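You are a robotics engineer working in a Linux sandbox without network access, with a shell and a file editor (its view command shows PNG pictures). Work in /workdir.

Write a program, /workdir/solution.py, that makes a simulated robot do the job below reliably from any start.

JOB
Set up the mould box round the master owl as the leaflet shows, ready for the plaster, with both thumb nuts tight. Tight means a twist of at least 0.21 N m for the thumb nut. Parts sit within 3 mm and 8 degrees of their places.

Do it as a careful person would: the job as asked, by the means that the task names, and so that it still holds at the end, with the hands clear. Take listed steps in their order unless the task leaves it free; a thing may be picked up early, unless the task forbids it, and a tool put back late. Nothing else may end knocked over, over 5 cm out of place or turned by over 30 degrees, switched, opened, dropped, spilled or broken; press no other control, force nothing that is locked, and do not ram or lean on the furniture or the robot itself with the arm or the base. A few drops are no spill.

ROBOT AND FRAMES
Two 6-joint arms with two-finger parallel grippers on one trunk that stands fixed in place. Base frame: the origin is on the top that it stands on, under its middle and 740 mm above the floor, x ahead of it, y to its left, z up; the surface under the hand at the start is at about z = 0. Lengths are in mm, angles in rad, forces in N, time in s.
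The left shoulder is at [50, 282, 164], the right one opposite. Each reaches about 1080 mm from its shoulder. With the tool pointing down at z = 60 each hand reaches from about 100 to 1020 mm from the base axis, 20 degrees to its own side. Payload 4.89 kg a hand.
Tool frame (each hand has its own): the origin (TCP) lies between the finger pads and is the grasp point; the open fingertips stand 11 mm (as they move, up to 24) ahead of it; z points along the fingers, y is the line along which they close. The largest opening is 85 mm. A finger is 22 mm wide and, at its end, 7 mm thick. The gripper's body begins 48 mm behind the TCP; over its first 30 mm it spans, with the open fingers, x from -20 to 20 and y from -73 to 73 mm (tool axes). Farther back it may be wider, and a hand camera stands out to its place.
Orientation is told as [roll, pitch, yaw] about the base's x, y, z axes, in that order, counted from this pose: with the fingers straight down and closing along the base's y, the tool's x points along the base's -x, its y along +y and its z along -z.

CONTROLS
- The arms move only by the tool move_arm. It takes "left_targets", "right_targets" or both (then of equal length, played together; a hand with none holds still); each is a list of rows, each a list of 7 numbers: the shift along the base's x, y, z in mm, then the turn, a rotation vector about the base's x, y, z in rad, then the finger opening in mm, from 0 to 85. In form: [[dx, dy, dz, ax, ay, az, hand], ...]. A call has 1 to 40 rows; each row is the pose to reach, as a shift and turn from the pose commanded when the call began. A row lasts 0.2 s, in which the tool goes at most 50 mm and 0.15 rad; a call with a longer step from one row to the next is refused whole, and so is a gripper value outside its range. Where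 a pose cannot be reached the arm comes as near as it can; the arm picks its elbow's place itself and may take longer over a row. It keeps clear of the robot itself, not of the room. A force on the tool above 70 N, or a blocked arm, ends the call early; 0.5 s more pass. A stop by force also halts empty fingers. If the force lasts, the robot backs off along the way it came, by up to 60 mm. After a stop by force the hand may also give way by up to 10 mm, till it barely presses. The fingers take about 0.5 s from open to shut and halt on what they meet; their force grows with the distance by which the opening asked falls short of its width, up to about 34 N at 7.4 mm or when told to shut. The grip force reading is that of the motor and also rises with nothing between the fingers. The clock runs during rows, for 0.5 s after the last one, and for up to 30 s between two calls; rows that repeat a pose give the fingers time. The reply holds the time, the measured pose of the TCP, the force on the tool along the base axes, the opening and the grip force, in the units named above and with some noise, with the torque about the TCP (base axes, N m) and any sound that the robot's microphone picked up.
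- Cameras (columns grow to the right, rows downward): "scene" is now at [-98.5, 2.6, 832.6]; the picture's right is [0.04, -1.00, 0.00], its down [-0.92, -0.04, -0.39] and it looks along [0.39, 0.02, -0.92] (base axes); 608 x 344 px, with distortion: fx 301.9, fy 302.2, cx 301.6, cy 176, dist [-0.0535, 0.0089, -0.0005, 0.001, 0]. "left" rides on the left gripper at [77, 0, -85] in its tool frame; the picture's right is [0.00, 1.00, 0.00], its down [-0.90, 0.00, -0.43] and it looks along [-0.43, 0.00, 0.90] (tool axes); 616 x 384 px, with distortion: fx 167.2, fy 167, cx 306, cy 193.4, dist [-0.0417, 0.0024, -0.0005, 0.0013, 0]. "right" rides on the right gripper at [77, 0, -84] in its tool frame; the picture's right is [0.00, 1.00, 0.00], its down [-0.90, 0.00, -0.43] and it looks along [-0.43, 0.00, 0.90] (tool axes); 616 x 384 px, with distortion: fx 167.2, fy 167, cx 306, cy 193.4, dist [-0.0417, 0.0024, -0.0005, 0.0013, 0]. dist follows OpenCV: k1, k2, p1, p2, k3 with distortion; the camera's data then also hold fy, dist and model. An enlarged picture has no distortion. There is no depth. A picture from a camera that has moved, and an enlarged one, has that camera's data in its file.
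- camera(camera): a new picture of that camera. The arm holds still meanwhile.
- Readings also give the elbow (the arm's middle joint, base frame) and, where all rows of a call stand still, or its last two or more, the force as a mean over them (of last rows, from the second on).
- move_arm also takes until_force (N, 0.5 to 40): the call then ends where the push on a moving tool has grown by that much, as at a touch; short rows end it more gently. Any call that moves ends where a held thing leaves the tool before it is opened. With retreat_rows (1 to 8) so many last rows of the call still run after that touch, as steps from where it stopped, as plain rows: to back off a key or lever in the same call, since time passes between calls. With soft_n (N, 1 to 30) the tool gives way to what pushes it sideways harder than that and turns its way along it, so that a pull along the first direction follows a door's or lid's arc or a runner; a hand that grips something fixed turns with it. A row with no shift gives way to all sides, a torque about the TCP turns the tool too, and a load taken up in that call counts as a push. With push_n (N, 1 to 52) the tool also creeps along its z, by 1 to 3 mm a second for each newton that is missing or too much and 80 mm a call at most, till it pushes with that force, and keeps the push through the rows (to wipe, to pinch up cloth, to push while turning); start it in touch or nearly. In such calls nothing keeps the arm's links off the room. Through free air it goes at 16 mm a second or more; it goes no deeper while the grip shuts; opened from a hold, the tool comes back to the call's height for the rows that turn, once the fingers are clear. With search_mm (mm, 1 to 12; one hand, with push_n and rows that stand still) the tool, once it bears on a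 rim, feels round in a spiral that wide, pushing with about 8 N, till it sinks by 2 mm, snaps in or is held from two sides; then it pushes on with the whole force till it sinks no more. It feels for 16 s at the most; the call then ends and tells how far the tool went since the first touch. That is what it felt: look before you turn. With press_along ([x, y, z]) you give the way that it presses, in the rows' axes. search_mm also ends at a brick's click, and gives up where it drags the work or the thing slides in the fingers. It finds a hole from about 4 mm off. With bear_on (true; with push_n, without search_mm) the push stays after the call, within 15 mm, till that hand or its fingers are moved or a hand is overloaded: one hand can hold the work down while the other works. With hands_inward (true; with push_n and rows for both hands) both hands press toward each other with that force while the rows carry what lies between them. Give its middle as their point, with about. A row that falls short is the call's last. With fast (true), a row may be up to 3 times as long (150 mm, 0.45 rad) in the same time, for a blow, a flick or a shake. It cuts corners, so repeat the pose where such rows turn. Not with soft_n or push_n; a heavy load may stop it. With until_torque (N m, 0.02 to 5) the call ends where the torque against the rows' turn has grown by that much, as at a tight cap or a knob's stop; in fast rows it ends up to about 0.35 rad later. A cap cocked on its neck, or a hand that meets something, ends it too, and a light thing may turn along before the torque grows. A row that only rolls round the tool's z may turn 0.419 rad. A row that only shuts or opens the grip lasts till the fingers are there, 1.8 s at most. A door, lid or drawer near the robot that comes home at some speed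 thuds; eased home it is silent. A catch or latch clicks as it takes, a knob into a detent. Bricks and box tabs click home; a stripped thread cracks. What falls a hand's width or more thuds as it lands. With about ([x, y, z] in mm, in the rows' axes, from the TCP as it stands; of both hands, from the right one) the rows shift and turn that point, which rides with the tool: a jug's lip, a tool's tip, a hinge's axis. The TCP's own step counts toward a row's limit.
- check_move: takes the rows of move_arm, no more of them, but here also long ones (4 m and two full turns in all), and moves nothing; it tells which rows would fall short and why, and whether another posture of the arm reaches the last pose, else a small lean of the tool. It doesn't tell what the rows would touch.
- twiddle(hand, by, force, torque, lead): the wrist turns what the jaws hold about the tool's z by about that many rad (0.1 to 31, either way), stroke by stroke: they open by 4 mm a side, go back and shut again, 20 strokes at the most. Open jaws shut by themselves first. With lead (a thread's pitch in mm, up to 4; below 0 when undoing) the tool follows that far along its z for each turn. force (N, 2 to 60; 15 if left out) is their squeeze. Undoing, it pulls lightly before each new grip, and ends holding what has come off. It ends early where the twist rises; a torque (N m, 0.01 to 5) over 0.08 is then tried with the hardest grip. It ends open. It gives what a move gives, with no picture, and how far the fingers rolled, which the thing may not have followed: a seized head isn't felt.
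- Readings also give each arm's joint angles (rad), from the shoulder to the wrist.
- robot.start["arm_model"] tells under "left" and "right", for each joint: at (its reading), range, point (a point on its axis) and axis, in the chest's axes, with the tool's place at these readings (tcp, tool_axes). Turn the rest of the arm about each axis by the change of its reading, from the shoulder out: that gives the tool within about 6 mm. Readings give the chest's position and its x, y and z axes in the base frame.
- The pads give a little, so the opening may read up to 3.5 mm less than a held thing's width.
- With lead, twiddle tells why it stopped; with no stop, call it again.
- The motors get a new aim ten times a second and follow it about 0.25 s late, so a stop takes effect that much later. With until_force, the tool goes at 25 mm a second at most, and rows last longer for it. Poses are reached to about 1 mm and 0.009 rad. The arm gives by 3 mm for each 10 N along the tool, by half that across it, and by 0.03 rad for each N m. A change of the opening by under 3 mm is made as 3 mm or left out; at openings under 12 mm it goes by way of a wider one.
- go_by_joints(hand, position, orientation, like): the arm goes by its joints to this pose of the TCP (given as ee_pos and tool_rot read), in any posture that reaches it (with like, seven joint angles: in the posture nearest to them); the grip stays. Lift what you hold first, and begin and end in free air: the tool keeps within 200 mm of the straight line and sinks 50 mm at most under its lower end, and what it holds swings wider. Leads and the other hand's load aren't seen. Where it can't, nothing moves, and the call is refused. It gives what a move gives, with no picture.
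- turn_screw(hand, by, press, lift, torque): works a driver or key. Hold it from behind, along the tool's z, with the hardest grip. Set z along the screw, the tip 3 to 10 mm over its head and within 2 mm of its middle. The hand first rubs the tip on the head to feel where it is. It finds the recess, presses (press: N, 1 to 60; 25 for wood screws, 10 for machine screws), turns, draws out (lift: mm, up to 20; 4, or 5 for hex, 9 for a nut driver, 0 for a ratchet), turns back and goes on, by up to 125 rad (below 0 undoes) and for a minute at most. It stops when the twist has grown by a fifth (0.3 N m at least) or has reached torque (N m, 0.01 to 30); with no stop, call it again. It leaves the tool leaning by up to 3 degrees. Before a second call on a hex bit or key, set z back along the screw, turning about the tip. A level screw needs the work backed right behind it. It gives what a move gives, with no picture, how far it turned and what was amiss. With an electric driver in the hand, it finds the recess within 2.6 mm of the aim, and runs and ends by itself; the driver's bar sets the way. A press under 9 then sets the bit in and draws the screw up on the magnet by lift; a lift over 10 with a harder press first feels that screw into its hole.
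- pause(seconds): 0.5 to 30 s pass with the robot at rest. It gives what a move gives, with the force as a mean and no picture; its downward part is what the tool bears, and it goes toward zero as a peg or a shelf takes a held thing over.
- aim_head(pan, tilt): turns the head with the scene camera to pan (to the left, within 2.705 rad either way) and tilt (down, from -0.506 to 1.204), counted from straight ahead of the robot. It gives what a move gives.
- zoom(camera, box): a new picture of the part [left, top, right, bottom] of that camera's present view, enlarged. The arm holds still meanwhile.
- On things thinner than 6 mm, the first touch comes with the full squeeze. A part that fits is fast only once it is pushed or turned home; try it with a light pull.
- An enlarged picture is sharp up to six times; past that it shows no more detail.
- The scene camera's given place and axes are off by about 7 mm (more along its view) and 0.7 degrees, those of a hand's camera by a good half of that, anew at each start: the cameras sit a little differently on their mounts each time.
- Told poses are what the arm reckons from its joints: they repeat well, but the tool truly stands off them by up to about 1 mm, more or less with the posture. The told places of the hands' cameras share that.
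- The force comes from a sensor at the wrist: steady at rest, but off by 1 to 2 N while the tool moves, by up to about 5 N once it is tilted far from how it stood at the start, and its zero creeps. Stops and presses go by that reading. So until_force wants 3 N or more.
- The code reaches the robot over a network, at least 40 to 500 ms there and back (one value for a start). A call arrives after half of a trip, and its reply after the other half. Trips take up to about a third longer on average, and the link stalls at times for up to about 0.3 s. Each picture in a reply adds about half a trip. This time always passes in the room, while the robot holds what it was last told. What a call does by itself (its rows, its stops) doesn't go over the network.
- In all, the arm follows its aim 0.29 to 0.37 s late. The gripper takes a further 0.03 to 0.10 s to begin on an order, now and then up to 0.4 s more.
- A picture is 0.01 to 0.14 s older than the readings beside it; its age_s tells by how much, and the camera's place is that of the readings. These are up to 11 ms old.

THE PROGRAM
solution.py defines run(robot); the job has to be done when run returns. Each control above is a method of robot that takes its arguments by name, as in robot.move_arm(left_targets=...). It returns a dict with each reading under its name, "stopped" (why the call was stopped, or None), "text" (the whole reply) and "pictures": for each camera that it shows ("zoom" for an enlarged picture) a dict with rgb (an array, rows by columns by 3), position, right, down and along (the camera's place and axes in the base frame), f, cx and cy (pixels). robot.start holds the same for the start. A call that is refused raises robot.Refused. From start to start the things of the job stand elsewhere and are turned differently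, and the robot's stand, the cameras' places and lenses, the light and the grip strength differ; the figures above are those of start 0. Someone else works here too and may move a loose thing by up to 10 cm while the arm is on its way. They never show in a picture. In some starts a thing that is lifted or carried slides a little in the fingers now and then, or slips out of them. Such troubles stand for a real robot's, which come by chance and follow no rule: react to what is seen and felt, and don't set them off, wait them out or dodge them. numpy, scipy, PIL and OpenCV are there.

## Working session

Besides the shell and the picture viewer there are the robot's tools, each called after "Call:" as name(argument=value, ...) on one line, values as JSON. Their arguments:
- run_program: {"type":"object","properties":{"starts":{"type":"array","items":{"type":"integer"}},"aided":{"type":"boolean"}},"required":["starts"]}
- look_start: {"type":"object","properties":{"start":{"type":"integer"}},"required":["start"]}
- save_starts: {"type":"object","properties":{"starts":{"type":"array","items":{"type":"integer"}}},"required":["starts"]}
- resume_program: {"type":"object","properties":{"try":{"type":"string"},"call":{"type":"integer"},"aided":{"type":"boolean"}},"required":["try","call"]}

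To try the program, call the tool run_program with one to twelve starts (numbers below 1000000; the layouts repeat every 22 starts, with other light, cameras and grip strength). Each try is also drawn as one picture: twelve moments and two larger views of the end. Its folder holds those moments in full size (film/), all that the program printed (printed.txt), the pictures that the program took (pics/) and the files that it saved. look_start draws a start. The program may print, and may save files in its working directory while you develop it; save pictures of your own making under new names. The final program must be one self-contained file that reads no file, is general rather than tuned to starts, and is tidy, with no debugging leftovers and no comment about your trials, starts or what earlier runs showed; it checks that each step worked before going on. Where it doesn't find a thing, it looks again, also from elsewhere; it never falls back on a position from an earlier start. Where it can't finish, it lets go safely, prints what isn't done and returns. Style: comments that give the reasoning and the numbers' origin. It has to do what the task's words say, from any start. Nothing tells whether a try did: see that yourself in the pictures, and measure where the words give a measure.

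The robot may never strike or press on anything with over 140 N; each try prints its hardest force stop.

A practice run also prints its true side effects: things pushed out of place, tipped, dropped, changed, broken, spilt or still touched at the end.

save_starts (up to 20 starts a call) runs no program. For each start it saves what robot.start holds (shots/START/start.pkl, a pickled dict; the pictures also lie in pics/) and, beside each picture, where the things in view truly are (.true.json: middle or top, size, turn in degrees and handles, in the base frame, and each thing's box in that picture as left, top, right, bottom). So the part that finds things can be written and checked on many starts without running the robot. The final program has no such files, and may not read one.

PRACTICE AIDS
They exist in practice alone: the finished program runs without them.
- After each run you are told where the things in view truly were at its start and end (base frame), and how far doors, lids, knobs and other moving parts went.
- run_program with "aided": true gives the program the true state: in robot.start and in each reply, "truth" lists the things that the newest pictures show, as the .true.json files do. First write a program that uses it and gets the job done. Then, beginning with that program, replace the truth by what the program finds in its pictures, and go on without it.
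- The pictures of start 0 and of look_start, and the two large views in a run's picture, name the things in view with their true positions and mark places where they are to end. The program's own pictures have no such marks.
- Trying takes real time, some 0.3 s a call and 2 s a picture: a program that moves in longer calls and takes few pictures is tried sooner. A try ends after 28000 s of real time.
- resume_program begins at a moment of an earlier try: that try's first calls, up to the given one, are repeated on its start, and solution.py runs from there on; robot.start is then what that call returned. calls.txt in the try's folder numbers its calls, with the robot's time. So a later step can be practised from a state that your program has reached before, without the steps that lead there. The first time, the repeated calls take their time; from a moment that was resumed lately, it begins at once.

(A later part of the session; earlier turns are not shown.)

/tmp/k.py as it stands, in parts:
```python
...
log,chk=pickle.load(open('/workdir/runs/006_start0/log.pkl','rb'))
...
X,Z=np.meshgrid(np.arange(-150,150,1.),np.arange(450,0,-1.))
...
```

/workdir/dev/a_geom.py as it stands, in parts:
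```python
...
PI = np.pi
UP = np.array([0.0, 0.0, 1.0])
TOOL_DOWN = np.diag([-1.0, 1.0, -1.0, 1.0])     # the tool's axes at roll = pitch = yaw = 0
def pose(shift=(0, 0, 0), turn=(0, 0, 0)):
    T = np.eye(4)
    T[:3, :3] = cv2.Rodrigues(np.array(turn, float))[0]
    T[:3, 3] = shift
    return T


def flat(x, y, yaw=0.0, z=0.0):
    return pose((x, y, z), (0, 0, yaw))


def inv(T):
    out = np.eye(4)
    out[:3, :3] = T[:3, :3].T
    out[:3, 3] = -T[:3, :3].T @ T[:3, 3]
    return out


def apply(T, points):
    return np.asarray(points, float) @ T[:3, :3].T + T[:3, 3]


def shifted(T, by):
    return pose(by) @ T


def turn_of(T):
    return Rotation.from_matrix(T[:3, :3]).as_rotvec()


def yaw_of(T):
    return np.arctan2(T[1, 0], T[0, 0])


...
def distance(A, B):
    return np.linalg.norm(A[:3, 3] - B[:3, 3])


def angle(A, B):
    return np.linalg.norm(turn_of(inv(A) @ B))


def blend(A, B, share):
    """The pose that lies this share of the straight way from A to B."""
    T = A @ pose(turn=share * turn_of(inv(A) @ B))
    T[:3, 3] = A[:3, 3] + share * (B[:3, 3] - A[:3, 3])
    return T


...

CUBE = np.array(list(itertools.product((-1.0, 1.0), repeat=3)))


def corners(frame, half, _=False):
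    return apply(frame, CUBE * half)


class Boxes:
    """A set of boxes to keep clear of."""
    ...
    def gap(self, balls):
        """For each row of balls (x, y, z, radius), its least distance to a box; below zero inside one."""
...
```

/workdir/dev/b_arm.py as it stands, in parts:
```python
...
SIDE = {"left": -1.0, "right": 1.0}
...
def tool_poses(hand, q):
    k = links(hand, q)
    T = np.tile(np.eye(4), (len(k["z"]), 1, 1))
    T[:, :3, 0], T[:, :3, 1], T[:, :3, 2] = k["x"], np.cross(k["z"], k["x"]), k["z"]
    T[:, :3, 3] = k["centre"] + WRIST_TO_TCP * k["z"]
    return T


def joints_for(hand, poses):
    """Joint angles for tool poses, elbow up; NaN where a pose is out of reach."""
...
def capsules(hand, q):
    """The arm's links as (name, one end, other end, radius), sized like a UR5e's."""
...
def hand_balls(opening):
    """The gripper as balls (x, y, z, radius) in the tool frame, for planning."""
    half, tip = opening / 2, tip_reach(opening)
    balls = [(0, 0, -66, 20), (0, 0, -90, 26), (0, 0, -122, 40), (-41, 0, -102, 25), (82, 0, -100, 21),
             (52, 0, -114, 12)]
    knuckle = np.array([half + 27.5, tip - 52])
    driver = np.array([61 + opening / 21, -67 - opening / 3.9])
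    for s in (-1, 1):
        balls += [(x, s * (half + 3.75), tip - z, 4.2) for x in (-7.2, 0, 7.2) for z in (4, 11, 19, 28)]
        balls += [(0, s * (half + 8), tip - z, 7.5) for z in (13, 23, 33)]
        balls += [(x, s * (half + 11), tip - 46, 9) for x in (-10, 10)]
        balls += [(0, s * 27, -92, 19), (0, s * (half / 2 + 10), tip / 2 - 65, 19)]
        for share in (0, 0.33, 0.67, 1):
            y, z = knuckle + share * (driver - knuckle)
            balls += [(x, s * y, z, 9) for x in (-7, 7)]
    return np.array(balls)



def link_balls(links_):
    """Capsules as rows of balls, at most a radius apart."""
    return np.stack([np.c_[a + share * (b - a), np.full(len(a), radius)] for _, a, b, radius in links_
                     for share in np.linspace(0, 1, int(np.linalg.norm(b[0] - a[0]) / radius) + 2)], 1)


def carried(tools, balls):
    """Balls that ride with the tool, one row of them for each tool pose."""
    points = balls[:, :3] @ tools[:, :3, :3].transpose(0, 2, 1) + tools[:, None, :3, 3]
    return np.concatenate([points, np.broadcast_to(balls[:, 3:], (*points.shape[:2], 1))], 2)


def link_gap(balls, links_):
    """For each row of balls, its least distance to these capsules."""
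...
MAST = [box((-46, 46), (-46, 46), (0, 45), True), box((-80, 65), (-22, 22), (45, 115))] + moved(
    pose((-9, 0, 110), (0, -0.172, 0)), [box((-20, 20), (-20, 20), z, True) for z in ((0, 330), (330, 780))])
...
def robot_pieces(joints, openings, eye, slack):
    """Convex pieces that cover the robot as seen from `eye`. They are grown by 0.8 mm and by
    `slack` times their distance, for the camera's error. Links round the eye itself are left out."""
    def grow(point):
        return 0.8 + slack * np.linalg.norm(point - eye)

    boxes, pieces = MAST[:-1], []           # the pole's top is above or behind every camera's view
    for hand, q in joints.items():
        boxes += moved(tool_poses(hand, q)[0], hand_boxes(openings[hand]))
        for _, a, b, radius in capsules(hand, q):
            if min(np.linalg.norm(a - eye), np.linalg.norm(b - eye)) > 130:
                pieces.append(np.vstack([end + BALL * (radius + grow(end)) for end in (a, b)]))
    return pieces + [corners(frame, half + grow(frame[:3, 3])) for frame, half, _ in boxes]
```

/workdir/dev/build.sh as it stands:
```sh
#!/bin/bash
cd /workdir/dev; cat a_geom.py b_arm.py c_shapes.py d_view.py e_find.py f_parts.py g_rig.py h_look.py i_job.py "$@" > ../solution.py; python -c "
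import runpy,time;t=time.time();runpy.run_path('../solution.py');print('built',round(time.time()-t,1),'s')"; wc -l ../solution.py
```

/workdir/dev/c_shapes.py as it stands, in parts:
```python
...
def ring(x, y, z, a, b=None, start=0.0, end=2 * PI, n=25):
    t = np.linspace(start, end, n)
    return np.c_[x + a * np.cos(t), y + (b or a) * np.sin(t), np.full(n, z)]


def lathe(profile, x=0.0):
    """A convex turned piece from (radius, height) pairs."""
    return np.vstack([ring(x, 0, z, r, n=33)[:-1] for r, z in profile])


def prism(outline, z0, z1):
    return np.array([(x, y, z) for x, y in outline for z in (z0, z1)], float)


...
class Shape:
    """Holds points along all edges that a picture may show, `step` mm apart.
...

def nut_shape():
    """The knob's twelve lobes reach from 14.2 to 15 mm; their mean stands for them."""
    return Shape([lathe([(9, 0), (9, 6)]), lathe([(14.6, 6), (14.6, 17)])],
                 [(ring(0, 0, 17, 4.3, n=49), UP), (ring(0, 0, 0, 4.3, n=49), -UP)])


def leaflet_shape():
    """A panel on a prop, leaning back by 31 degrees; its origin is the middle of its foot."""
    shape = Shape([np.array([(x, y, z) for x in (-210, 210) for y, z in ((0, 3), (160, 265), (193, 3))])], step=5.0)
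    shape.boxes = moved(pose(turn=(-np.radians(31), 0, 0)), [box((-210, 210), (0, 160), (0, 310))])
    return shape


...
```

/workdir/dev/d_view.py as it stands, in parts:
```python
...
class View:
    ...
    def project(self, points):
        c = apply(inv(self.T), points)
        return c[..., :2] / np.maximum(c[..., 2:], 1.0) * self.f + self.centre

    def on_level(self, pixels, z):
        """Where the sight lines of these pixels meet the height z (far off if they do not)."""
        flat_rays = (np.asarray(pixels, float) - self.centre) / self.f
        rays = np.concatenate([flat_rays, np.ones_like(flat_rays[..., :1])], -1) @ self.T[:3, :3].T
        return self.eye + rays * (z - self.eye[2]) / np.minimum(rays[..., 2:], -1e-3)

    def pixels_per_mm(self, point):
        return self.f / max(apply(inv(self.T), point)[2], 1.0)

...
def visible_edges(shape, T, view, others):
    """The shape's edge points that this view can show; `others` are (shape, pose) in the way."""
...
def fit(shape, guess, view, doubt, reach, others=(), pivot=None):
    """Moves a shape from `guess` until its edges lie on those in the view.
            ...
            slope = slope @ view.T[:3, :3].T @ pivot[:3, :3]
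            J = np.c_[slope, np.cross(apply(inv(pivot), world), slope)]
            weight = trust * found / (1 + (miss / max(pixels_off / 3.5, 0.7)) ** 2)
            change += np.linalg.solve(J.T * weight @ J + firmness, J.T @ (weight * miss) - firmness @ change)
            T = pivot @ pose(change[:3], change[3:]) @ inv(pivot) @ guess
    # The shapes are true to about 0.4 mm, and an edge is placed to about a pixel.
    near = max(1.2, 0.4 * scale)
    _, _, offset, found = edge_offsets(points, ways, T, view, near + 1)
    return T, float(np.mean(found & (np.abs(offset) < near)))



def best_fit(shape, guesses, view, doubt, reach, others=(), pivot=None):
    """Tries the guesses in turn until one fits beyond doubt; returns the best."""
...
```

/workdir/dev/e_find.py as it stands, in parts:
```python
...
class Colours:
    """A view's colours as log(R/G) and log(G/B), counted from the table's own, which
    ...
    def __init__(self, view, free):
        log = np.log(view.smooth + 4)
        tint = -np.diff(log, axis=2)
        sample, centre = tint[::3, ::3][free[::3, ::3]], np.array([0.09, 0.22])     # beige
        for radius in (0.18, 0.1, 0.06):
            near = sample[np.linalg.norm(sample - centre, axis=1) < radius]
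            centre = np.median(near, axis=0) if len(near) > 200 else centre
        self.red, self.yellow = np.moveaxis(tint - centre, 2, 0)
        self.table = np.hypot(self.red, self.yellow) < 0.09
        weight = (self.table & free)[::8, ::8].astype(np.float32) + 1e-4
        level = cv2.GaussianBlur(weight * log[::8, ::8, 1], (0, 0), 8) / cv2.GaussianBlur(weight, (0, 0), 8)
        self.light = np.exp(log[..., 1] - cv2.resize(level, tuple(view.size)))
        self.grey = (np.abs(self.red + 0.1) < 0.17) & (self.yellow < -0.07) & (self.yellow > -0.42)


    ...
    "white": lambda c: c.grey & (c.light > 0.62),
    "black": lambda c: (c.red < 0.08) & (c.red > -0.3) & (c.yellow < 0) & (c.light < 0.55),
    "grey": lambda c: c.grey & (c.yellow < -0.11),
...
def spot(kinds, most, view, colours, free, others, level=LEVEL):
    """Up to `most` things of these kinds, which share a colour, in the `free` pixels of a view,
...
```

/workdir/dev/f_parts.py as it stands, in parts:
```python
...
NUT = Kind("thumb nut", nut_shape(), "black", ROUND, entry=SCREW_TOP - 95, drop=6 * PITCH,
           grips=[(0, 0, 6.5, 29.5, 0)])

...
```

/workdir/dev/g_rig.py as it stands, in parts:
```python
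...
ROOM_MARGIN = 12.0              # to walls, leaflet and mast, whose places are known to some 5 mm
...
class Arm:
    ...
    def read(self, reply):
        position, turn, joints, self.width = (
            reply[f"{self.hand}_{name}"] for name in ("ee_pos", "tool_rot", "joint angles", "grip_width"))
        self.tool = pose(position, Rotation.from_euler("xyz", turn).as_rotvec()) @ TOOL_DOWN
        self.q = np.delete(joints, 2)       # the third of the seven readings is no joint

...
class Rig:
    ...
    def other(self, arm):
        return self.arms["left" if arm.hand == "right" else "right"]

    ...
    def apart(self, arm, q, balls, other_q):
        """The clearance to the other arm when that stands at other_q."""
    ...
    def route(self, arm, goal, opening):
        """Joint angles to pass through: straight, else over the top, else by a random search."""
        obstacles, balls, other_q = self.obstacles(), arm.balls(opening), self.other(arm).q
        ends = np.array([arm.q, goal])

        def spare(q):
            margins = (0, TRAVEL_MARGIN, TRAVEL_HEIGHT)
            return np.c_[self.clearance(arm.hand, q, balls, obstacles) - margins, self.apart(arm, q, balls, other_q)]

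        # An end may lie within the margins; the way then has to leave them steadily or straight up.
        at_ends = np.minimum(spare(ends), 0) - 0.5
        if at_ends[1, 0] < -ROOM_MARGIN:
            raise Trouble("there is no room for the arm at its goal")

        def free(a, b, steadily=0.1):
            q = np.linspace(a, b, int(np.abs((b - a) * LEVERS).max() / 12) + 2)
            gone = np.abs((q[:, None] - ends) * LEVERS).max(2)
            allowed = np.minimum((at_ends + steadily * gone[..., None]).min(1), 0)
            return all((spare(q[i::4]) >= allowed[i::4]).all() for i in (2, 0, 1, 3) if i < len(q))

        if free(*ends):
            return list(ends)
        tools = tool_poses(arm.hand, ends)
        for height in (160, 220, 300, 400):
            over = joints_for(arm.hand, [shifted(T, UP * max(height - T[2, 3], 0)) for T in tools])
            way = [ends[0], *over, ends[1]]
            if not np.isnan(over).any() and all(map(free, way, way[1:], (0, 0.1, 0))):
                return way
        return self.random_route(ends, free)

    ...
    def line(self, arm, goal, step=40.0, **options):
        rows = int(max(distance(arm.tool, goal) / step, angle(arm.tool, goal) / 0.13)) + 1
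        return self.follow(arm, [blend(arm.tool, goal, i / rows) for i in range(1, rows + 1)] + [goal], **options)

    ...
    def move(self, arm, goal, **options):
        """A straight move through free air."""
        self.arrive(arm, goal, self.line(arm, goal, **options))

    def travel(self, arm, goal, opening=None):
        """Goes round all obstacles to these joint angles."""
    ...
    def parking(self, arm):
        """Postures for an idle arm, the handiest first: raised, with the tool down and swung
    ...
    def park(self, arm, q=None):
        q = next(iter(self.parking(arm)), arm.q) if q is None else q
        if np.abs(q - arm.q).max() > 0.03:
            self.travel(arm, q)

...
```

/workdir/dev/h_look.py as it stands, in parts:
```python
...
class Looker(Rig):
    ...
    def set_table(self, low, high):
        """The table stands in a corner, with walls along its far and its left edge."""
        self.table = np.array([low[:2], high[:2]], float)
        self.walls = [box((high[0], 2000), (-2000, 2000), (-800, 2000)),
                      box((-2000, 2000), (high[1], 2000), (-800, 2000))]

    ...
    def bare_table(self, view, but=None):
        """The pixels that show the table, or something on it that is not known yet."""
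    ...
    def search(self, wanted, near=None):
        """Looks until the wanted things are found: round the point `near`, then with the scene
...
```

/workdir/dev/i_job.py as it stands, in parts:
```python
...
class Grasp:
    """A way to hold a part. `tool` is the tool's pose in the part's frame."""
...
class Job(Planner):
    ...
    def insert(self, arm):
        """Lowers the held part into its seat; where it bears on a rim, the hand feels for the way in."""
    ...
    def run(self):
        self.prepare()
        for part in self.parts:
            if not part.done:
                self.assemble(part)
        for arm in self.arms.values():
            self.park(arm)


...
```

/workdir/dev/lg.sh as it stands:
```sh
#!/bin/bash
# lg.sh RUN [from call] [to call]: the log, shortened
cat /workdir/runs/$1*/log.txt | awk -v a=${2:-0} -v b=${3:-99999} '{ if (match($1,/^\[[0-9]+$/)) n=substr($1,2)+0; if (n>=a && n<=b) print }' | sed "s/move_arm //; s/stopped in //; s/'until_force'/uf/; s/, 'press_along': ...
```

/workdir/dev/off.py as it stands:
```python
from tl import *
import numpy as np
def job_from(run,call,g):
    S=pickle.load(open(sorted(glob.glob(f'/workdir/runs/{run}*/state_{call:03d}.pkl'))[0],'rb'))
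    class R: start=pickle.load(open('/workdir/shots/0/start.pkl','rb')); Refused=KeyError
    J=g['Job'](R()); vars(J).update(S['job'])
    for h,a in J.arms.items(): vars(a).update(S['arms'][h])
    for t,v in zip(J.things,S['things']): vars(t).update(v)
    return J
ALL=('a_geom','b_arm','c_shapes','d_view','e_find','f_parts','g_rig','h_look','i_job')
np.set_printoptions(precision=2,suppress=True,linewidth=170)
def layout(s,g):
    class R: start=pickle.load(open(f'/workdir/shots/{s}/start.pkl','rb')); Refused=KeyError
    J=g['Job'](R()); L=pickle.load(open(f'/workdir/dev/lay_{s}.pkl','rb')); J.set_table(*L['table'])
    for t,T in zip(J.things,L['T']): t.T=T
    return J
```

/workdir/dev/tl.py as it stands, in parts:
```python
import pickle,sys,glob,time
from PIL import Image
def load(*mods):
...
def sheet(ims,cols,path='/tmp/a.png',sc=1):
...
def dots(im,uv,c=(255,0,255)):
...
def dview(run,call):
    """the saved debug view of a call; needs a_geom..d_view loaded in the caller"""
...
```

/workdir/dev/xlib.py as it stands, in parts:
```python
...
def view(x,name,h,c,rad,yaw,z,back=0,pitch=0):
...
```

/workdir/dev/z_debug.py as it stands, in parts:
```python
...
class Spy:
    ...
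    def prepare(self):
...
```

```bash
cd /workdir/dev; cat > /tmp/x.py <<'E'
def exp(self):
    rng=np.random.default_rng(1); rec=[]; chk=[]
    self.set_table((-110,-600),(480,690))
    for hand in ('right','left'):
        arm=self.arms[hand]; other=self.other(arm)
        self.park(other, self.parking(other)[0])
        for i in range(10):
            T=flat(rng.uniform(240,340),rng.uniform(-100,100),rng.uniform(-1.5,1.5),190)@TOOL_DOWN
            self.travel(arm,joints_for(hand,T)[0]) if i==0 else self.move(arm,T)
            G=shifted(T,(*rng.normal(0,1,2),-20))
            for k in range(7):
                self.line(arm,G); rec.append((hand,i,k,G,arm.tool,arm.q))
            G=shifted(G,-25*UP); self.line(arm,G,until_force=5); rec.append((hand,i,9,G,arm.tool,arm.q))
        T=flat(330,-SIDE[hand]*0,0,200)@TOOL_DOWN; self.move(arm,T)
        self.park(other, self.parking(other)[8])
        n=0
        while n<260:
            kind=n%2
            p=[rng.uniform(-60,130),rng.uniform(-200,200),rng.uniform(25,110)] if kind else [rng.uniform(-60,350),SIDE[hand]*rng.uniform(100,520),rng.uniform(25,150)]
            B=flat(p[0],p[1],rng.uniform(-2,2),p[2])@TOOL_DOWN@pose(turn=[0,rng.choice([0,0,-.5,-.25,.25,.5]),0])
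            q=joints_for(hand,B)
            if np.isnan(q).any(): continue
            balls=np.concatenate([link_balls(capsules(hand,q)[2:]),carried(tool_poses(hand,q),arm.balls())],1)
            if not -10<min(Boxes(MAST).gap(balls)[0], self.apart(arm,q,arm.balls(),other.q)[0]+22)<55: continue
            n+=1
            M=shifted(B,(150,0,0)) if kind else blend(arm.tool,B,.5)
            rows=[[*(X[:3,3]-arm.tool[:3,3]),*turn_of(X@inv(arm.tool)),arm.opening] for X in (M,B)]
            r=self.robot.robot.check_move(**{hand+'_targets':np.round(rows,4).tolist()})
            chk.append((hand,M,B,q,other.q,r['text']))
        self.park(other, self.parking(other)[0])
    pickle.dump((rec,chk),open('exp.pkl','wb'))
Job.run=exp
E
./build.sh z_debug.py /tmp/x.py
```

```text
built 0.5 s
1821 ../solution.py
```

Call:
run_program(starts=[5], aided=true)

```text
start 5: the program ran to its end; ended at 5 s after 2 calls; force stops 0; side effects: none; picture: runs/016_start5/film.png
truly, at the start (base frame, mm): mould base middle [359.0, -1.0, 57.0], turned -67.0 degrees; long mould board middle [440.0, 308.0, 41.0], turned -68.0 degrees; short mould board middle [354.0, 273.0, 37.0], turned -68.0 degrees; long mould board middle [482.0, 325.0, 41.0], turned -68.0 degrees; short mould board middle [397.0, 291.0, 37.0], turned -68.0 degrees; clay bed half middle [21.0, -153.0, 8.0], turned 149.0 degrees; clay bed half middle [143.0, -19.0, 8.0], turned -99.0 degrees; master owl middle [266.0, -226.0, 19.0], turned 16.0 degrees; pouring plug middle [201.0, -350.0, 13.0], turned -139.0 degrees; register stud middle [255.0, -361.0, 12.0], turned -179.0 degrees; register stud middle [521.0, -323.0, 12.0], turned -86.0 degrees; register stud middle [349.0, -304.0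, 12.0], turned 119.0 degrees; register stud middle [511.0, -248.0, 12.0], turned 36.0 degrees; clamp claw middle [-6.0, -261.0, 9.0], turned -54.0 degrees; clamp claw middle [350.0, -386.0, 9.0], turned 119.0 degrees; thumb nut middle [74.0, 53.0, 9.0], turned -111.0 degrees
truly, at the end (base frame, mm): mould base middle [359.0, -1.0, 57.0], turned -67.0 degrees; long mould board middle [440.0, 308.0, 41.0], turned -68.0 degrees; short mould board middle [354.0, 273.0, 37.0], turned -68.0 degrees; long mould board middle [482.0, 325.0, 41.0], turned -68.0 degrees; short mould board middle [397.0, 291.0, 37.0], turned -68.0 degrees; clay bed half middle [21.0, -153.0, 8.0], turned 149.0 degrees; clay bed half middle [143.0, -19.0, 8.0], turned -99.0 degrees; master owl middle [266.0, -226.0, 19.0], turned 16.0 degrees; pouring plug middle [201.0, -350.0, 13.0], turned -139.0 degrees; register stud middle [255.0, -361.0, 12.0], turned -179.0 degrees; register stud middle [521.0, -323.0, 12.0], turned -86.0 degrees; register stud middle [349.0, -304.0, 12.0], turned 119.0 degrees; register stud middle [511.0, -248.0, 12.0], turned 36.0 degrees; clamp claw middle [-6.0, -261.0, 9.0], turned -54.0 degrees; clamp claw middle [350.0, -386.0, 9.0], turned 119.0 degrees; thumb nut middle [74.0, 53.0, 9.0], turned -111.0 degrees
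[2] <run_path>.Trouble: the right arm did not get there: None
[2] END 5 s ................
```

```bash
cd /workdir/dev; W=330 ./lg.sh 016 | head -12
```

```text
[2 5s] {} z 314.80 F [7.0, -13.4, -2.1] M [1.34, 0.59, 0.46] w 85.3 | right hand out of reach, approached as far as the arm can: row 10 (row 10: the arm would meet the other arm; short by 27.0 mm and 0.07 rad)
[2 5s] TROUBLE the right arm did not get there: None
[2 5s] Traceback (most recent call last):
 File "solution.py", line 1787, in run
 try: _run(robot)
 ~~~~^^^^^^^
 File "solution.py", line 1671, in run
 Job(robot).run()
 ~~~~~~~~~~~~~~^^
 File "solution.py", line 1798, in exp
 self.travel(arm,joints_for(hand,T)[0]) if i==0 else self.move(arm,T)
 ~~~~~~~~~~~^^^^^^^^^^^^^^^^^^^^^^^^^^^
```

```bash
cd /workdir/dev; python - <<'E'
s=open('g_rig.py').read()
s=s.replace("if at_ends[1, 0] < -ROOM_MARGIN:","if at_ends[1, [0, 3]].min() < -ROOM_MARGIN:")
open('g_rig.py','w').write(s)
s=open('/tmp/x.py').read()
s=s.replace("self.set_table((-110,-600),(480,690))","self.prepare()")
s=s.replace("self.park(other, self.parking(other)[0])\n        for i","self.park(arm); self.park(other, self.parking(other)[0])\n        for i")
s=s.replace("self.park(other, self.parking(other)[8])","self.park(other, np.array((0, -0.15, 0.5, 0.35, PI / 2, 0)))")
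open('/tmp/x.py','w').write(s)
E
./build.sh z_debug.py /tmp/x.py
```

```text
built 0.4 s
1821 ../solution.py
```

Call:
run_program(starts=[5], aided=true)

```text
start 5: the program ran to its end; ended at 394 s after 744 calls; force stops 0; side effects: none; picture: runs/017_start5/film.png
truly, at the start (base frame, mm): mould base middle [359.0, -1.0, 57.0], turned -67.0 degrees; long mould board middle [440.0, 308.0, 41.0], turned -68.0 degrees; short mould board middle [354.0, 273.0, 37.0], turned -68.0 degrees; long mould board middle [482.0, 325.0, 41.0], turned -68.0 degrees; short mould board middle [397.0, 291.0, 37.0], turned -68.0 degrees; clay bed half middle [21.0, -153.0, 8.0], turned 149.0 degrees; clay bed half middle [143.0, -19.0, 8.0], turned -99.0 degrees; master owl middle [266.0, -226.0, 19.0], turned 16.0 degrees; pouring plug middle [201.0, -350.0, 13.0], turned -139.0 degrees; register stud middle [255.0, -361.0, 12.0], turned -179.0 degrees; register stud middle [521.0, -323.0, 12.0], turned -86.0 degrees; register stud middle [349.0, -304.0, 12.0], turned 119.0 degrees; register stud middle [511.0, -248.0, 12.0], turned 36.0 degrees; clamp claw middle [-6.0, -261.0, 9.0], turned -54.0 degrees; clamp claw middle [350.0, -386.0, 9.0], turned 119.0 degrees; thumb nut middle [74.0, 53.0, 9.0], turned -111.0 degrees
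truly, at the end (base frame, mm): mould base middle [359.0, -1.0, 57.0], turned -67.0 degrees; long mould board middle [440.0, 308.0, 41.0], turned -68.0 degrees; short mould board middle [354.0, 273.0, 37.0], turned -68.0 degrees; long mould board middle [482.0, 325.0, 41.0], turned -68.0 degrees; short mould board middle [397.0, 291.0, 37.0], turned -68.0 degrees; clay bed half middle [21.0, -153.0, 8.0], turned 149.0 degrees; clay bed half middle [143.0, -19.0, 8.0], turned -99.0 degrees; master owl middle [266.0, -226.0, 19.0], turned 16.0 degrees; register stud middle [255.0, -361.0, 12.0], turned -179.0 degrees; register stud middle [521.0, -323.0, 12.0], turned -86.0 degrees; register stud middle [349.0, -304.0, 12.0], turned 119.0 degrees; register stud middle [511.0, -248.0, 12.0], turned 36.0 degrees; clamp claw middle [-6.0, -261.0, 9.0], turned -54.0 degrees; clamp claw middle [350.0, -386.0, 9.0], turned 119.0 degrees; thumb nut middle [74.0, 53.0, 9.0], turned -111.0 degrees; thumb nut middle [108.0, 112.0, 9.0], turned 19.0 degrees
[224] END 394 s ................
```

```bash
cd /workdir/dev; cat > /tmp/g.py <<'E'
import sys; sys.path.insert(0,'/workdir/dev')
from off import *
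load(*ALL)
rec,chk=pickle.load(open('/workdir/runs/017_start5/exp.pkl','rb'))
for h in ('right','left'):
  for i in range(0,10,2):
    rs=[r for r in rec if r[0]==h and r[1]==i]
    print(h,i,' | '.join('%4.1f %4.1f %2.0f'%(*(r[4][:2,3]-r[3][:2,3]),1000*angle(r[3],r[4])) for r in rs))
for k in (0,1,2,3,4,5,6,9):
    e=np.array([[*(r[4][:3,3]-r[3][:3,3]),*1000*turn_of(r[4]@inv(r[3]))] for r in rec if r[2]==k]); print(k,np.sqrt((e**2).mean(0)))
print(chk[1][5][:400])
E
python /tmp/g.py
```

```text
right 0  0.1  0.4  3 | -0.1 -0.7  3 |  0.1  0.2  3 |  0.0  0.2  6 |  0.2  0.2  3 |  0.2  0.2  3 | -0.2 -0.4  9 | -0.1 -0.3  4
right 2  0.1  0.3  2 |  0.2  0.4  8 | -0.1 -0.5  2 |  0.0 -0.5  2 | -0.1  0.5  8 | -0.2 -0.3  2 | -0.1  0.4  2 |  0.1 -0.5  2
right 4 -0.5  0.3  4 |  0.6  0.5  8 | -0.6 -0.3  5 |  0.6 -0.3  8 | -0.0  0.1  6 | -0.0  0.1  9 | -0.1  0.0  4 | -0.2 -0.5  4
right 6 -0.3 -0.0  2 | -0.2 -0.0  2 |  0.5 -0.0  2 |  0.3 -0.0  2 | -0.4 -0.0  8 | -0.3 -0.1  5 |  0.7  0.1 10 | -0.4 -0.2  5
right 8 -0.0  0.5  5 | -0.4  0.2  6 | -0.4  0.3  5 |  0.4 -0.6  5 |  0.6 -0.5  5 | -0.6  0.3  8 |  0.5  0.7  6 | -0.5 -0.7  8
left 0  0.8  0.3  5 | -0.2 -0.7  9 | -0.4  0.5  5 | -0.2 -0.8  6 |  0.8  0.2  4 | -0.3  0.5  8 | -0.3  0.4  6 | -0.3 -0.7  6
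left 2 -0.4  0.2  6 |  0.6  0.3  4 | -0.3  0.4  4 |  0.4 -0.8  6 |  0.4  0.1  6 | -0.4  0.3  8 |  0.1 -0.4  8 | -0.6  0.1  6
left 4  0.7  0.1  4 | -0.4  0.2  7 | -0.3  0.1  5 |  1.0  0.1  9 | -0.6 -0.5  7 | -0.5  0.6  7 |  0.6 -0.8  6 | -0.1  0.5  6
left 6  0.3  0.1  5 |  0.3  0.1  4 | -0.6  0.0  3 |  0.4  0.0  7 |  0.3  0.1  4 | -0.7 -0.3  3 |  0.3  0.0  3 | -0.7 -0.2  5
left 8  0.5  0.0  5 |  0.6 -0.1  9 | -0.2 -0.3  9 | -0.3 -0.2  5 | -0.2  0.7  5 | -0.2 -0.1  9 |  0.3  0.1  6 |  0.5 -0.2  8
0 [0.48 0.42 0.29 2.9  2.95 2.93]
1 [0.35 0.35 0.28 3.68 3.2  3.38]
2 [0.34 0.41 0.43 3.08 3.46 3.83]
3 [0.43 0.5  0.44 3.07 3.99 3.73]
4 [0.43 0.39 0.31 3.38 3.82 2.89]
5 [0.39 0.37 0.31 3.14 3.51 3.77]
6 [0.43 0.41 0.34 3.99 3.66 3.71]
9 [0.4  0.37 0.38 3.26 3.31 3.6 ]
every row is in reach
```

```bash
cd /workdir/dev; ls /workdir/runs/*/log.pkl; cat > /tmp/g.py <<'E'
import sys; sys.path.insert(0,'/workdir/dev')
from off import *
load(*ALL)
f=[f for f in glob.glob('/workdir/runs/*/log.pkl') if '006' in f][0]
log,chk=pickle.load(open(f,'rb'))
q0=None
for tag,C,M,q,*_ in log:
    if tag in('big','x'):
        qc=joints_for('right',C)[0];qm=joints_for('right',M)[0]
        if tag=='x' and q0 is None:q0=qc
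        if tag=='x' or np.random.rand()<.4: print(tag,(M-C)[:3,3].round(1),(1000*(qm-qc)).round(1), (1000*(qc-q0)).round(1) if tag=='x' else '', (1000*(q-q0)).round(0) if tag=='x' else '')
E
python /tmp/g.py
```

```text
/workdir/runs/006_start0/log.pkl
big [ 0.4 -0.4  0. ] [-4.6 -1.3  1.3  0.4 -6.2 -5.2]  
big [ 0.  -0.3 -0.2] [-0.6 -1.1  1.8  2.2  0.  -0.3]  
big [-0.7 -0.3 -0.2] [-1.1 -1.4  1.5 -1.  -2.4 -1.7]  
big [-0.3 -0.4  0.3] [-1.4 -2.4  1.5 -0.3 -1.6 -0.1]  
big [-0.4 -0.2 -0.1] [ 2.3 -0.9  1.3  1.8  3.5 -0.2]  
big [ 0.4 -0.2  0.1] [-1.9 -1.1  1.3  2.3 -1.9 -5.2]  
big [-0.1 -0.3 -0.1] [-2.3 -1.2  1.1 -0.3 -3.2 -7.5]  
big [-0.4 -0.6  0.1] [-1.9 -1.9  1.3 -1.6 -2.4 -6.4]  
x [0.1 0.  0.1] [-1.2 -0.6  0.3  0.1 -2.  -5.2] [0. 0. 0. 0. 0. 0.] [-1. -0. -0. -1. -2. -4.]
x [-0.2  0.   0. ] [-0.9 -0.9  0.9  0.3 -2.  -4.9] [-0.3  0.4 -0.3  0.1  0.  -0.3] [-1. -0. -0. -1. -2. -3.]
x [-0.4  0.   0. ] [-0.7 -1.1  1.1  0.3 -2.  -4.7] [-0.7  0.8 -0.7  0.1  0.  -0.7] [-1. -0. -0. -1. -2. -3.]
x [-0.7  0.   0. ] [-0.2 -1.7  1.6  0.2 -2.  -4.2] [-1.   1.2 -1.1  0.2  0.  -1. ] [-1. -0. -0. -1. -2. -3.]
x [-0.9  0.   0. ] [ 0.1 -2.1  1.9  0.2 -2.  -3.9] [-1.3  1.6 -1.4  0.2  0.  -1.3] [-1. -0. -0. -1. -2. -3.]
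x [-0.2  0.2  0.2] [-0.5 -0.7  0.1 -0.2 -2.  -4.5] [-1.7  2.  -1.8  0.3  0.  -1.7] [-1.  2. -2. -1. -2. -4.]
x [-0.4  0.2  0.2] [-0.1 -1.1  0.5 -0.2 -2.  -4.1] [-2.   2.4 -2.1  0.3  0.  -2. ] [-1.  2. -2. -1. -2. -4.]
x [-0.7  0.2  0.2] [ 0.2 -1.5  0.8 -0.3 -2.  -3.8] [-2.3  2.9 -2.5  0.4  0.  -2.3] [-1.  2. -2. -1. -2. -4.]
x [-0.9  0.2  0.2] [ 0.5 -1.9  1.2 -0.4 -2.  -3.5] [-2.7  3.3 -2.8  0.5  0.  -2.7] [-1.  2. -2. -1. -2. -4.]
x [-1.2  0.2  0.2] [ 0.8 -2.3  1.5 -0.4 -2.  -3.2] [-3.   3.7 -3.2  0.5  0.  -3. ] [-1.  2. -2. -1. -2. -4.]
x [-0.6  0.1  0. ] [-0.2 -1.3  1.2  0.3 -2.  -4.2] [-3.3  4.1 -3.5  0.6  0.  -3.3] [-3.  3. -3.  1. -2. -6.]
x [-0.8  0.1  0. ] [ 0.1 -1.7  1.5  0.2 -2.  -3.9] [-3.7  4.5 -3.9  0.6  0.  -3.7] [-3.  3. -3.  1. -2. -6.]
x [-1.1  0.1  0. ] [ 0.4 -2.1  1.9  0.2 -2.  -3.6] [-4.   4.9 -4.2  0.7  0.  -4. ] [-3.  3. -3.  1. -2. -6.]
x [-1.3  0.1  0. ] [ 0.8 -2.5  2.2  0.1 -2.  -3.2] [-4.3  5.3 -4.6  0.7  0.  -4.3] [-3.  3. -3.  1. -2. -6.]
x [-1.6  0.1  0. ] [ 1.1 -2.9  2.6  0.1 -2.  -2.9] [-4.7  5.7 -4.9  0.8  0.  -4.7] [-3.  3. -3.  1. -2. -6.]
x [-1.3  0.1  0. ] [ 0.8 -2.5  2.2  0.1 -2.  -3.2] [-4.3  5.3 -4.6  0.7  0.  -4.3] [-3.  3. -3.  1. -2. -6.]
x [-1.1  0.1  0. ] [ 0.4 -2.1  1.9  0.2 -2.  -3.6] [-4.   4.9 -4.2  0.7  0.  -4. ] [-3.  3. -3.  1. -2. -6.]
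x [-0.8  0.1  0. ] [ 0.1 -1.7  1.5  0.2 -2.  -3.9] [-3.7  4.5 -3.9  0.6  0.  -3.7] [-3.  3. -3.  1. -2. -6.]
x [-0.6  0.1  0. ] [-0.2 -1.3  1.2  0.3 -2.  -4.2] [-3.3  4.1 -3.5  0.6  0.  -3.3] [-3.  3. -3.  1. -2. -6.]
x [-0.3  0.1  0. ] [-0.5 -0.8  0.8  0.3 -2.  -4.5] [-3.   3.7 -3.2  0.5  0.  -3. ] [-3.  3. -3.  1. -2. -6.]
x [-1.1  0.3  0.1] [ 0.9 -1.8  1.3 -0.1 -2.  -3.1] [-2.7  3.3 -2.8  0.5  0.  -2.7] [-1.  2. -2.  1. -2. -4.]
x [-0.8  0.2  0.1] [ 0.3 -1.6  1.2 -0.  -2.  -3.7] [-2.3  2.9 -2.5  0.4  0.  -2.3] [-1.  2. -2.  1. -2. -4.]
x [-0.6  0.2  0.1] [-0.  -1.2  0.8  0.  -2.  -4. ] [-2.   2.4 -2.1  0.3  0.  -2. ] [-1.  2. -2. -1. -2. -4.]
x [-0.3  0.2  0.1] [-0.3 -0.7  0.5  0.1 -2.  -4.3] [-1.7  2.  -1.8  0.3  0.  -1.7] [-1.  2. -2.  1. -2. -4.]
x [-0.1  0.3  0.1] [-0.5 -0.1 -0.1  0.2 -2.  -4.5] [-1.3  1.6 -1.4  0.2  0.  -1.3] [-1.  2. -2.  1. -2. -4.]
x [-0.8  0.1  0. ] [ 0.1 -1.7  1.5  0.2 -2.  -3.9] [-1.   1.2 -1.1  0.2  0.  -1. ] [-1. -0. -0. -1. -2. -3.]
x [-0.6  0.1  0. ] [-0.2 -1.3  1.2  0.3 -2.  -4.2] [-0.7  0.8 -0.7  0.1  0.  -0.7] [-1. -0. -0. -1. -2. -3.]
x [-0.3  0.1  0. ] [-0.5 -0.8  0.8  0.3 -2.  -4.5] [-0.3  0.4 -0.3  0.1  0.  -0.3] [-1. -0. -0. -1. -2. -3.]
x [-0.1  0.1  0. ] [-0.9 -0.4  0.5  0.4 -2.  -4.9] [0. 0. 0. 0. 0. 0.] [-1. -0. -0. -1. -2. -3.]
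x [0.2 0.1 0. ] [-1.2 -0.   0.1  0.5 -2.  -5.2] [ 0.3 -0.4  0.3 -0.1  0.   0.3] [-1. -0. -0. -1. -2. -3.]
```

```bash
cd /workdir/dev; cat > /tmp/g.py <<'E'
import sys; sys.path.insert(0,'/workdir/dev')
from off import *
load(*ALL)
import re,collections
rec,chk=pickle.load(open('/workdir/runs/017_start5/exp.pkl','rb'))
print(collections.Counter(re.sub(r'[\d.]+','#',c[5])[:130] for c in chk).most_common(8))
rows=[]
for hand,M,B,q,oq,text in chk:
    if 'row 1' in text: continue
    bad='row 2' in text
    if bad and 'meet' not in text: continue
    other='left' if hand=='right' else 'right'
    parts={l[0]:link_balls([l]) for l in capsules(hand,q)[2:]}
    hb=hand_balls(85); T=tool_poses(hand,q)
    parts['cam']=carried(T,hb[3:6]); parts['body']=carried(T,hb[:3]); rest=hb[6:]
    parts['tips']=carried(T,rest[rest[:,2]>-30]); parts['knuck']=carried(T,rest[rest[:,2]<=-30])
    g={}
    for n,b in parts.items():
        for k,m in zip(('mfoot','plate','pole','pole'),MAST): g[n,k]=min(g.get((n,k),99),Boxes([m]).gap(b)[0])
        for o in capsules(other,oq)[:5]: g[n,o[0]]=link_gap(b,[o])[0]
    rows.append((bad,g))
print(len(rows),sum(b for b,_ in rows))
keys=[k for k in rows[0][1] if min(g[k] for _,g in rows)<45]
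lo={k:min([g[k] for b,g in rows if not b]) for k in keys}
for k in keys:
    ok=sorted(g[k] for b,g in rows if not b)[:6]
    # blocked cases in which this pair is the tightest relative to the least passing gap
    bl=sorted([g[k] for b,g in rows if b and min(keys,key=lambda j:g[j]-max(lo[j],-99) if lo[j]<50 else g[j]-30)==k])[::-1][:7]
    print(k,'ok',np.round(ok),'blocked',np.round(bl))
pickle.dump(rows,open('/tmp/rows.pkl','wb'))
E
python /tmp/g.py
```

```text
[('every row is in reach', 433), ("right hand would fall short: row # (row #: the arm would meet the robot's body; short by # mm and # rad; no clear posture reaches ", 20), ('right hand would fall short: row # (row #: the arm would meet the other arm; short by # mm and # rad; no clear posture reaches the', 17), ('left hand would fall short: row # (row #: the arm would meet the other arm; short by # mm and # rad; no clear posture reaches the ', 13), ("left hand would fall short: row # (row #: the arm would meet the robot's body; short by # mm and # rad; no clear posture reaches t", 13), ("right hand would fall short: row # (row #: the arm would meet the robot's body; short by # mm and # rad; another posture of the ar", 6), ('left hand would fall short: row #, # (row #: the arm would meet the other arm; short by # mm and # rad; no clear posture reaches t', 3), ('left hand would fall short: row # (row #: the arm would meet the other arm; short by # mm and # rad; another posture of the arm re', 2)]
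507 74
('upper', 'pole') ok [35. 36. 42. 43. 44. 45.] blocked [60. 60. 60. 60. 60. 60. 60.]
('elbow', 'pole') ok [19. 27. 33. 34. 35. 37.] blocked [10.]
('fore', 'pole') ok [60. 60. 60. 60. 60. 60.] blocked [32. 26. -4.]
('wrist1', 'pole') ok [ 1.  5. 13. 16. 16. 17.] blocked [-3.]
('wrist1', 'shoulder') ok [53. 62. 63. 63. 73. 73.] blocked []
('wrist1', 'upper') ok [36. 47. 47. 52. 54. 55.] blocked []
('wrist2', 'pole') ok [-7. -4. -4. -3.  2.  3.] blocked [  7.  -8. -10.]
('wrist2', 'shoulder') ok [31. 37. 54. 54. 54. 56.] blocked [17.]
('wrist2', 'upper') ok [17. 26. 29. 31. 32. 32.] blocked []
('wrist3', 'plate') ok [18. 26. 26. 32. 33. 33.] blocked []
('wrist3', 'pole') ok [-6. -1.  2.  3.  7.  9.] blocked []
('wrist3', 'column') ok [65. 69. 75. 78. 83. 85.] blocked []
('wrist3', 'shoulder') ok [24. 25. 29. 29. 29. 30.] blocked [18.  8.]
('wrist3', 'upper') ok [18. 27. 29. 30. 37. 42.] blocked []
('cam', 'mfoot') ok [29. 48. 52. 53. 54. 55.] blocked []
('cam', 'plate') ok [-4.  0.  0.  1.  2.  3.] blocked []
('cam', 'pole') ok [-5. -2. -2. -1.  1.  2.] blocked [ -2.  -4.  -8. -10.]
('cam', 'column') ok [18. 26. 26. 26. 34. 35.] blocked [12.]
('cam', 'shoulder') ok [ 7. 10. 11. 14. 15. 15.] blocked [8. 3.]
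('cam', 'upper') ok [25. 32. 33. 34. 35. 35.] blocked [23. 22. 21. 16. 16. 10.]
('body', 'mfoot') ok [60. 60. 60. 60. 60. 60.] blocked []
('body', 'plate') ok [ 9. 12. 15. 15. 19. 19.] blocked [-2.]
('body', 'pole') ok [ 6.  9. 11. 11. 18. 25.] blocked []
('body', 'column') ok [66. 67. 76. 83. 85. 87.] blocked []
('body', 'shoulder') ok [26. 29. 30. 30. 33. 33.] blocked [13. 10.]
('body', 'upper') ok [44. 50. 50. 50. 53. 54.] blocked [38.]
('tips', 'mfoot') ok [ 8. 21. 22. 23. 24. 26.] blocked [ 6.  3.  2.  2. -0. -4. -9.]
('tips', 'plate') ok [-5. -4. -3. -2.  0.  2.] blocked []
('tips', 'pole') ok [10. 27. 30. 33. 36. 37.] blocked [8.]
('tips', 'foot') ok [38. 57. 59. 63. 73. 73.] blocked []
('tips', 'column') ok [49. 50. 58. 65. 65. 70.] blocked [37. 33. 31. 13. 13. 12.]
('tips', 'shoulder') ok [37. 39. 40. 42. 42. 42.] blocked [36. 31. 26.  4.]
('tips', 'upper') ok [51. 60. 61. 62. 63. 64.] blocked []
('knuck', 'mfoot') ok [27. 28. 28. 30. 32. 32.] blocked [47. 24. 18. 11.]
('knuck', 'plate') ok [-6. -4. -4. -3. -1. -0.] blocked [4.]
('knuck', 'pole') ok [ 6.  6. 11. 13. 19. 20.] blocked [ 4. -4.]
('knuck', 'foot') ok [28. 44. 51. 52. 63. 64.] blocked []
('knuck', 'column') ok [23. 27. 37. 43. 46. 51.] blocked [1.]
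('knuck', 'shoulder') ok [ 4.  4.  9. 10. 10. 11.] blocked []
('knuck', 'upper') ok [27. 27. 30. 31. 33. 34.] blocked [29. 24. 19. 14.]
```

```bash
cd /workdir/dev; cat > /tmp/g.py <<'E'
import sys; sys.path.insert(0,'/workdir/dev')
from off import *
load(*ALL)
from scipy.optimize import differential_evolution,minimize
rec,chk=pickle.load(open('/workdir/runs/017_start5/exp.pkl','rb'))
import re
D=[]
for hand,M,B,q,oq,text in chk:
    if 'row 1' in text: continue
    bad='row 2' in text
    if bad and 'meet' not in text: continue
    sh=float(re.search(r'short by ([\d.]+)',text)[1]) if bad else 0
    D.append((hand,q[0],oq,0 if not bad else 1 if 'body' in text else 2,sh))
def seg(T,a,b,n=7): return np.stack([np.c_[T[:,:3,:3]@(np.array(a)+s*(np.array(b)-a))+T[:,:3,3],np.zeros(len(T))] for s in np.linspace(0,1,n)],1)
lab=np.concatenate([[d[3] for d in D if d[0]==h] for h in SIDE]); sh=np.concatenate([[d[4] for d in D if d[0]==h] for h in SIDE])
P={}
for h in SIDE:
    q=np.array([d[1] for d in D if d[0]==h]);oq=[d[2] for d in D if d[0]==h][0];T=tool_poses(h,q)
    parts={l[0]:link_balls([l]) for l in capsules(h,q)[3:]}
    for z in (-30,-15,0,15): parts['tip%d'%z]=seg(T,(0,0,z),(0,0,-40),3)
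    parts['hand']=seg(T,(0,0,-60),(0,0,-130)); parts['cam']=seg(T,(60,0,-100),(82,0,-100),2);parts['kn']=seg(T,(0,-55,-70),(0,55,-70))
    o='left' if h=='right' else 'right'
    obs={l[0]:l for l in capsules(o,oq)[:4]}
    obs['mfoot']=('m',np.array([[0,0,0.]]),np.array([[0,0,20.]]),46); obs['pole']=('m',np.array([[-9,0,110.]]),np.array([[-130,0,800.]]),20)
    for n,b in parts.items():
        for k,l in obs.items(): P.setdefault((n,k),[]).append(link_gap(b,[l]))
P={k:np.concatenate(v) for k,v in P.items()}
left=lab>0
for it in range(12):
    best=max(P,key=lambda k:(left&(P[k]<np.sort(P[k][lab==0])[0])).sum()); th=np.sort(P[best][lab==0])[:4]; hit=left&(P[best]<th[0])
    if not hit.any():break
    print(best,th.round(),hit.sum(),np.bincount(lab[hit]),np.sort(P[best][hit])[::-1][:5].round()); left&=~hit
print(left.sum(),lab[left],sh[left])
E
python /tmp/g.py
```

```text
('fore', 'upper') [149. 155. 163. 163.] 14 [0 5 9] [144. 142. 139. 137. 132.]
('tip-30', 'mfoot') [58. 63. 66. 68.] 8 [0 7 1] [58. 57. 57. 53. 48.]
('hand', 'upper') [83. 88. 89. 90.] 7 [0 0 7] [82. 79. 79. 76. 76.]
('tip-30', 'column') [102. 107. 108. 108.] 5 [0 0 5] [91. 90. 71. 59. 50.]
('cam', 'upper') [46. 53. 56. 56.] 3 [0 0 3] [44. 43. 37.]
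('upper', 'pole') [36. 36. 42. 44.] 2 [0 2] [31. 31.]
('wrist2', 'pole') [-7. -4. -4. -3.] 2 [0 2] [ -9. -10.]
('cam', 'pole') [16. 17. 19. 20.] 2 [0 2] [13. 11.]
('kn', 'mfoot') [62. 67. 70. 73.] 2 [0 2] [59. 54.]
('cam', 'column') [39. 47. 47. 47.] 1 [0 0 1] [33.]
('cam', 'shoulder') [28. 35. 36. 36.] 1 [0 0 1] [24.]
('kn', 'pole') [31. 31. 39. 39.] 1 [0 1] [23.]
26 [2 1 1 2 1 1 1 1 1 2 1 1 1 1 2 1 1 1 1 2 1 1 2 1 1 1] [ 17.  20.  55.  74.  87.  69.   5.  93.  95.   9.  15. 106. 105.  67.  23.  64.  22.   3. 152.   5.   7.   6.   4.  77.  18.  55.]
```

```bash
cd /workdir/dev; cat > ed.py <<'E'
def sub(f,*pairs):
    s=open(f).read()
    for a,b in zip(pairs[::2],pairs[1::2]):
        assert s.count(a)==1,(f,s.count(a),a[:70])
        s=s.replace(a,b)
    open(f,'w').write(s)
def between(f,a,b,new):
    s=open(f).read(); i=s.index(a); j=s.index(b,i) if b else len(s)
    open(f,'w').write(s[:i]+new+s[j:])
E
python - <<'E'
from ed import *
sub('a_geom.py','''CUBE = np.array(list(itertools.product((-1.0, 1.0), repeat=3)))


def corners(frame, half, _=False):
    return apply(frame, CUBE * half)
''','''CUBE = np.array(list(itertools.product((-1.0, 1.0), repeat=3)))
CAN = np.array([(np.cos(t), np.sin(t), z) for t in np.arange(16) * PI / 8 for z in (-1, 1)])


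def corners(frame, half, round_):
    return apply(frame, (CAN if round_ else CUBE) * half)
''')
sub('b_arm.py','[corners(frame, half + grow(frame[:3, 3])) for frame, half, _ in boxes]','[corners(frame, half + grow(frame[:3, 3]), round_) for frame, half, round_ in boxes]',
 'return np.array(balls)\n\n\n\n','return np.array(balls)\n\n\n')
between('c_shapes.py','def nut_shape():','def leaflet_shape','''def nut_shape():
    """A knob with twelve lobes on a boss. Every other lobe belongs to one convex piece."""
    turns = np.arange(12)[:, None] * PI / 6 + np.linspace(0, PI / 6, 9)
    lobes = (14.6 - 0.4 * np.cos(12 * turns))[..., None] * np.dstack([np.cos(turns), np.sin(turns)])
    return Shape([lathe([(9, 0), (9, 6)])] + [prism(np.vstack(lobes[i::2]), 6, 17) for i in (0, 1)],
                 [(ring(0, 0, 17, 4.3, n=49), UP), (ring(0, 0, 0, 4.3, n=49), -UP)])


''')
sub('d_view.py','(np.abs(offset) < near)))\n\n\n\n','(np.abs(offset) < near)))\n\n\n')
sub('e_find.py','''        level = cv2.GaussianBlur(weight * log[::8, ::8, 1], (0, 0), 8) / cv2.GaussianBlur(weight, (0, 0), 8)
''','''        blur = 8 * max(view.pixels_per_mm(view.on_level(view.size / 2, 0)), 1)      # 64 mm, wider than a shadow
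        level = cv2.GaussianBlur(weight * log[::8, ::8, 1], (0, 0), blur) / cv2.GaussianBlur(weight, (0, 0), blur)
''','(c.yellow < 0) & (c.light < 0.55),','(c.yellow < 0) & (c.light < 0.55 + 0.2 * c.grey),')
sub('f_parts.py','grips=[(0, 0, 6.5, 29.5, 0)])','grips=[(0, 0, 6.5, 29.1, 0)])')
E
cat > /tmp/g.py <<'E'
import sys; sys.path.insert(0,'/workdir/dev')
from off import *
load(*ALL)
ims=[]
for run,c in (('015_start1',383),('015_start1',386),('015_start2',367),('015_start2',370),('015_start5',332),('014',351),('014',354)):
    v,d=dview(run,c); i=d['focus'][0]; T0=d['before'][i]
    tool=min((a[0] for a in d['arms'].values()),key=lambda t:distance(t,T0))
    nominal=tool@inv(Grasp(*NUT.grips[0],0,0).tool)
    T,e=fit(NUT.shape,nominal,v,(1.5,.5,.6,.005,.025,.012),2.5,(),tool)
    T2,e2=fit(NUT.shape,nominal,v,(1.5,1,1.5,.01,.06,.1),2.5,(),tool)
    f=lambda T:(inv(tool)@T@inv(nominal)@tool)
    print(run,c,f(T)[:3,3],1000*turn_of(f(T)),round(e,2),'|',f(T2)[:3,3],1000*turn_of(f(T2)),round(e2,2))
    im=v.rgb.copy(); dots(im,v.project(apply(T2,visible_edges(NUT.shape,T2,v,())[0]))); ims.append(im)
J=job_from('015_start5',346,globals())
for c in (348,352):
    v,d=dview('015_start5',c); th=J.parts[15]; free=J.bare_table(v,th)
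    r=spot([NUT],1,v,Colours(v,free),free,()); print([(q,T[:3,3],yaw_of(T)) for q,_,T in r])
    im=v.rgb.copy(); dots(im,v.project(apply(r[0][2],visible_edges(NUT.shape,r[0][2],v,())[0]))); ims.append(im)
sheet([i[:,100:520] for i in ims[1::2]+ims[-1:]],3)
E
python /tmp/g.py
```

```text
015_start1 383 [-0.25 -0.97  0.25] [ 0.81 31.07 -0.58] 0.73 | [-1.27 -1.04  0.47] [ 3.21 80.54 72.74] 0.92
015_start1 386 [ 0.47 -0.73  0.19] [ 0.89 21.19 -0.83] 0.64 | [-1.07 -0.77  0.9 ] [ 2.26 82.18 66.94] 0.87
015_start2 367 [-0.08 -0.76  0.02] [1.   0.44 0.89] 0.61 | [-1.63 -0.84  0.42] [  2.39  79.87 123.81] 0.92
015_start2 370 [-0.32 -0.64 -0.07] [0.69 5.08 0.82] 0.67 | [-1.95 -0.73  0.41] [  2.03  83.59 127.77] 0.89
015_start5 332 [ 0.49 -0.   -0.02] [-0.29 -4.29  2.19] 0.69 | [-1.12 -0.04  1.47] [ 0.52 45.53 47.77] 0.8
014 351 [ 0.62 -1.33  0.07] [ 1.75  6.66 -0.29] 0.72 | [-1.21 -1.33  1.89] [ 3.35 44.36 58.81] 0.82
014 354 [-0.1  -1.01  0.19] [ 0.84 19.52 -0.11] 0.7 | [-1.51 -1.05  1.63] [ 2.37 44.62 57.41] 0.84
[(np.float64(0.6635600731749569), array([75.22, 53.95,  0.  ]), np.float64(0.40430385170739996))]
[(np.float64(0.7537226273705127), array([75.47, 53.89, -0.  ]), np.float64(0.2963137679901971))]
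```

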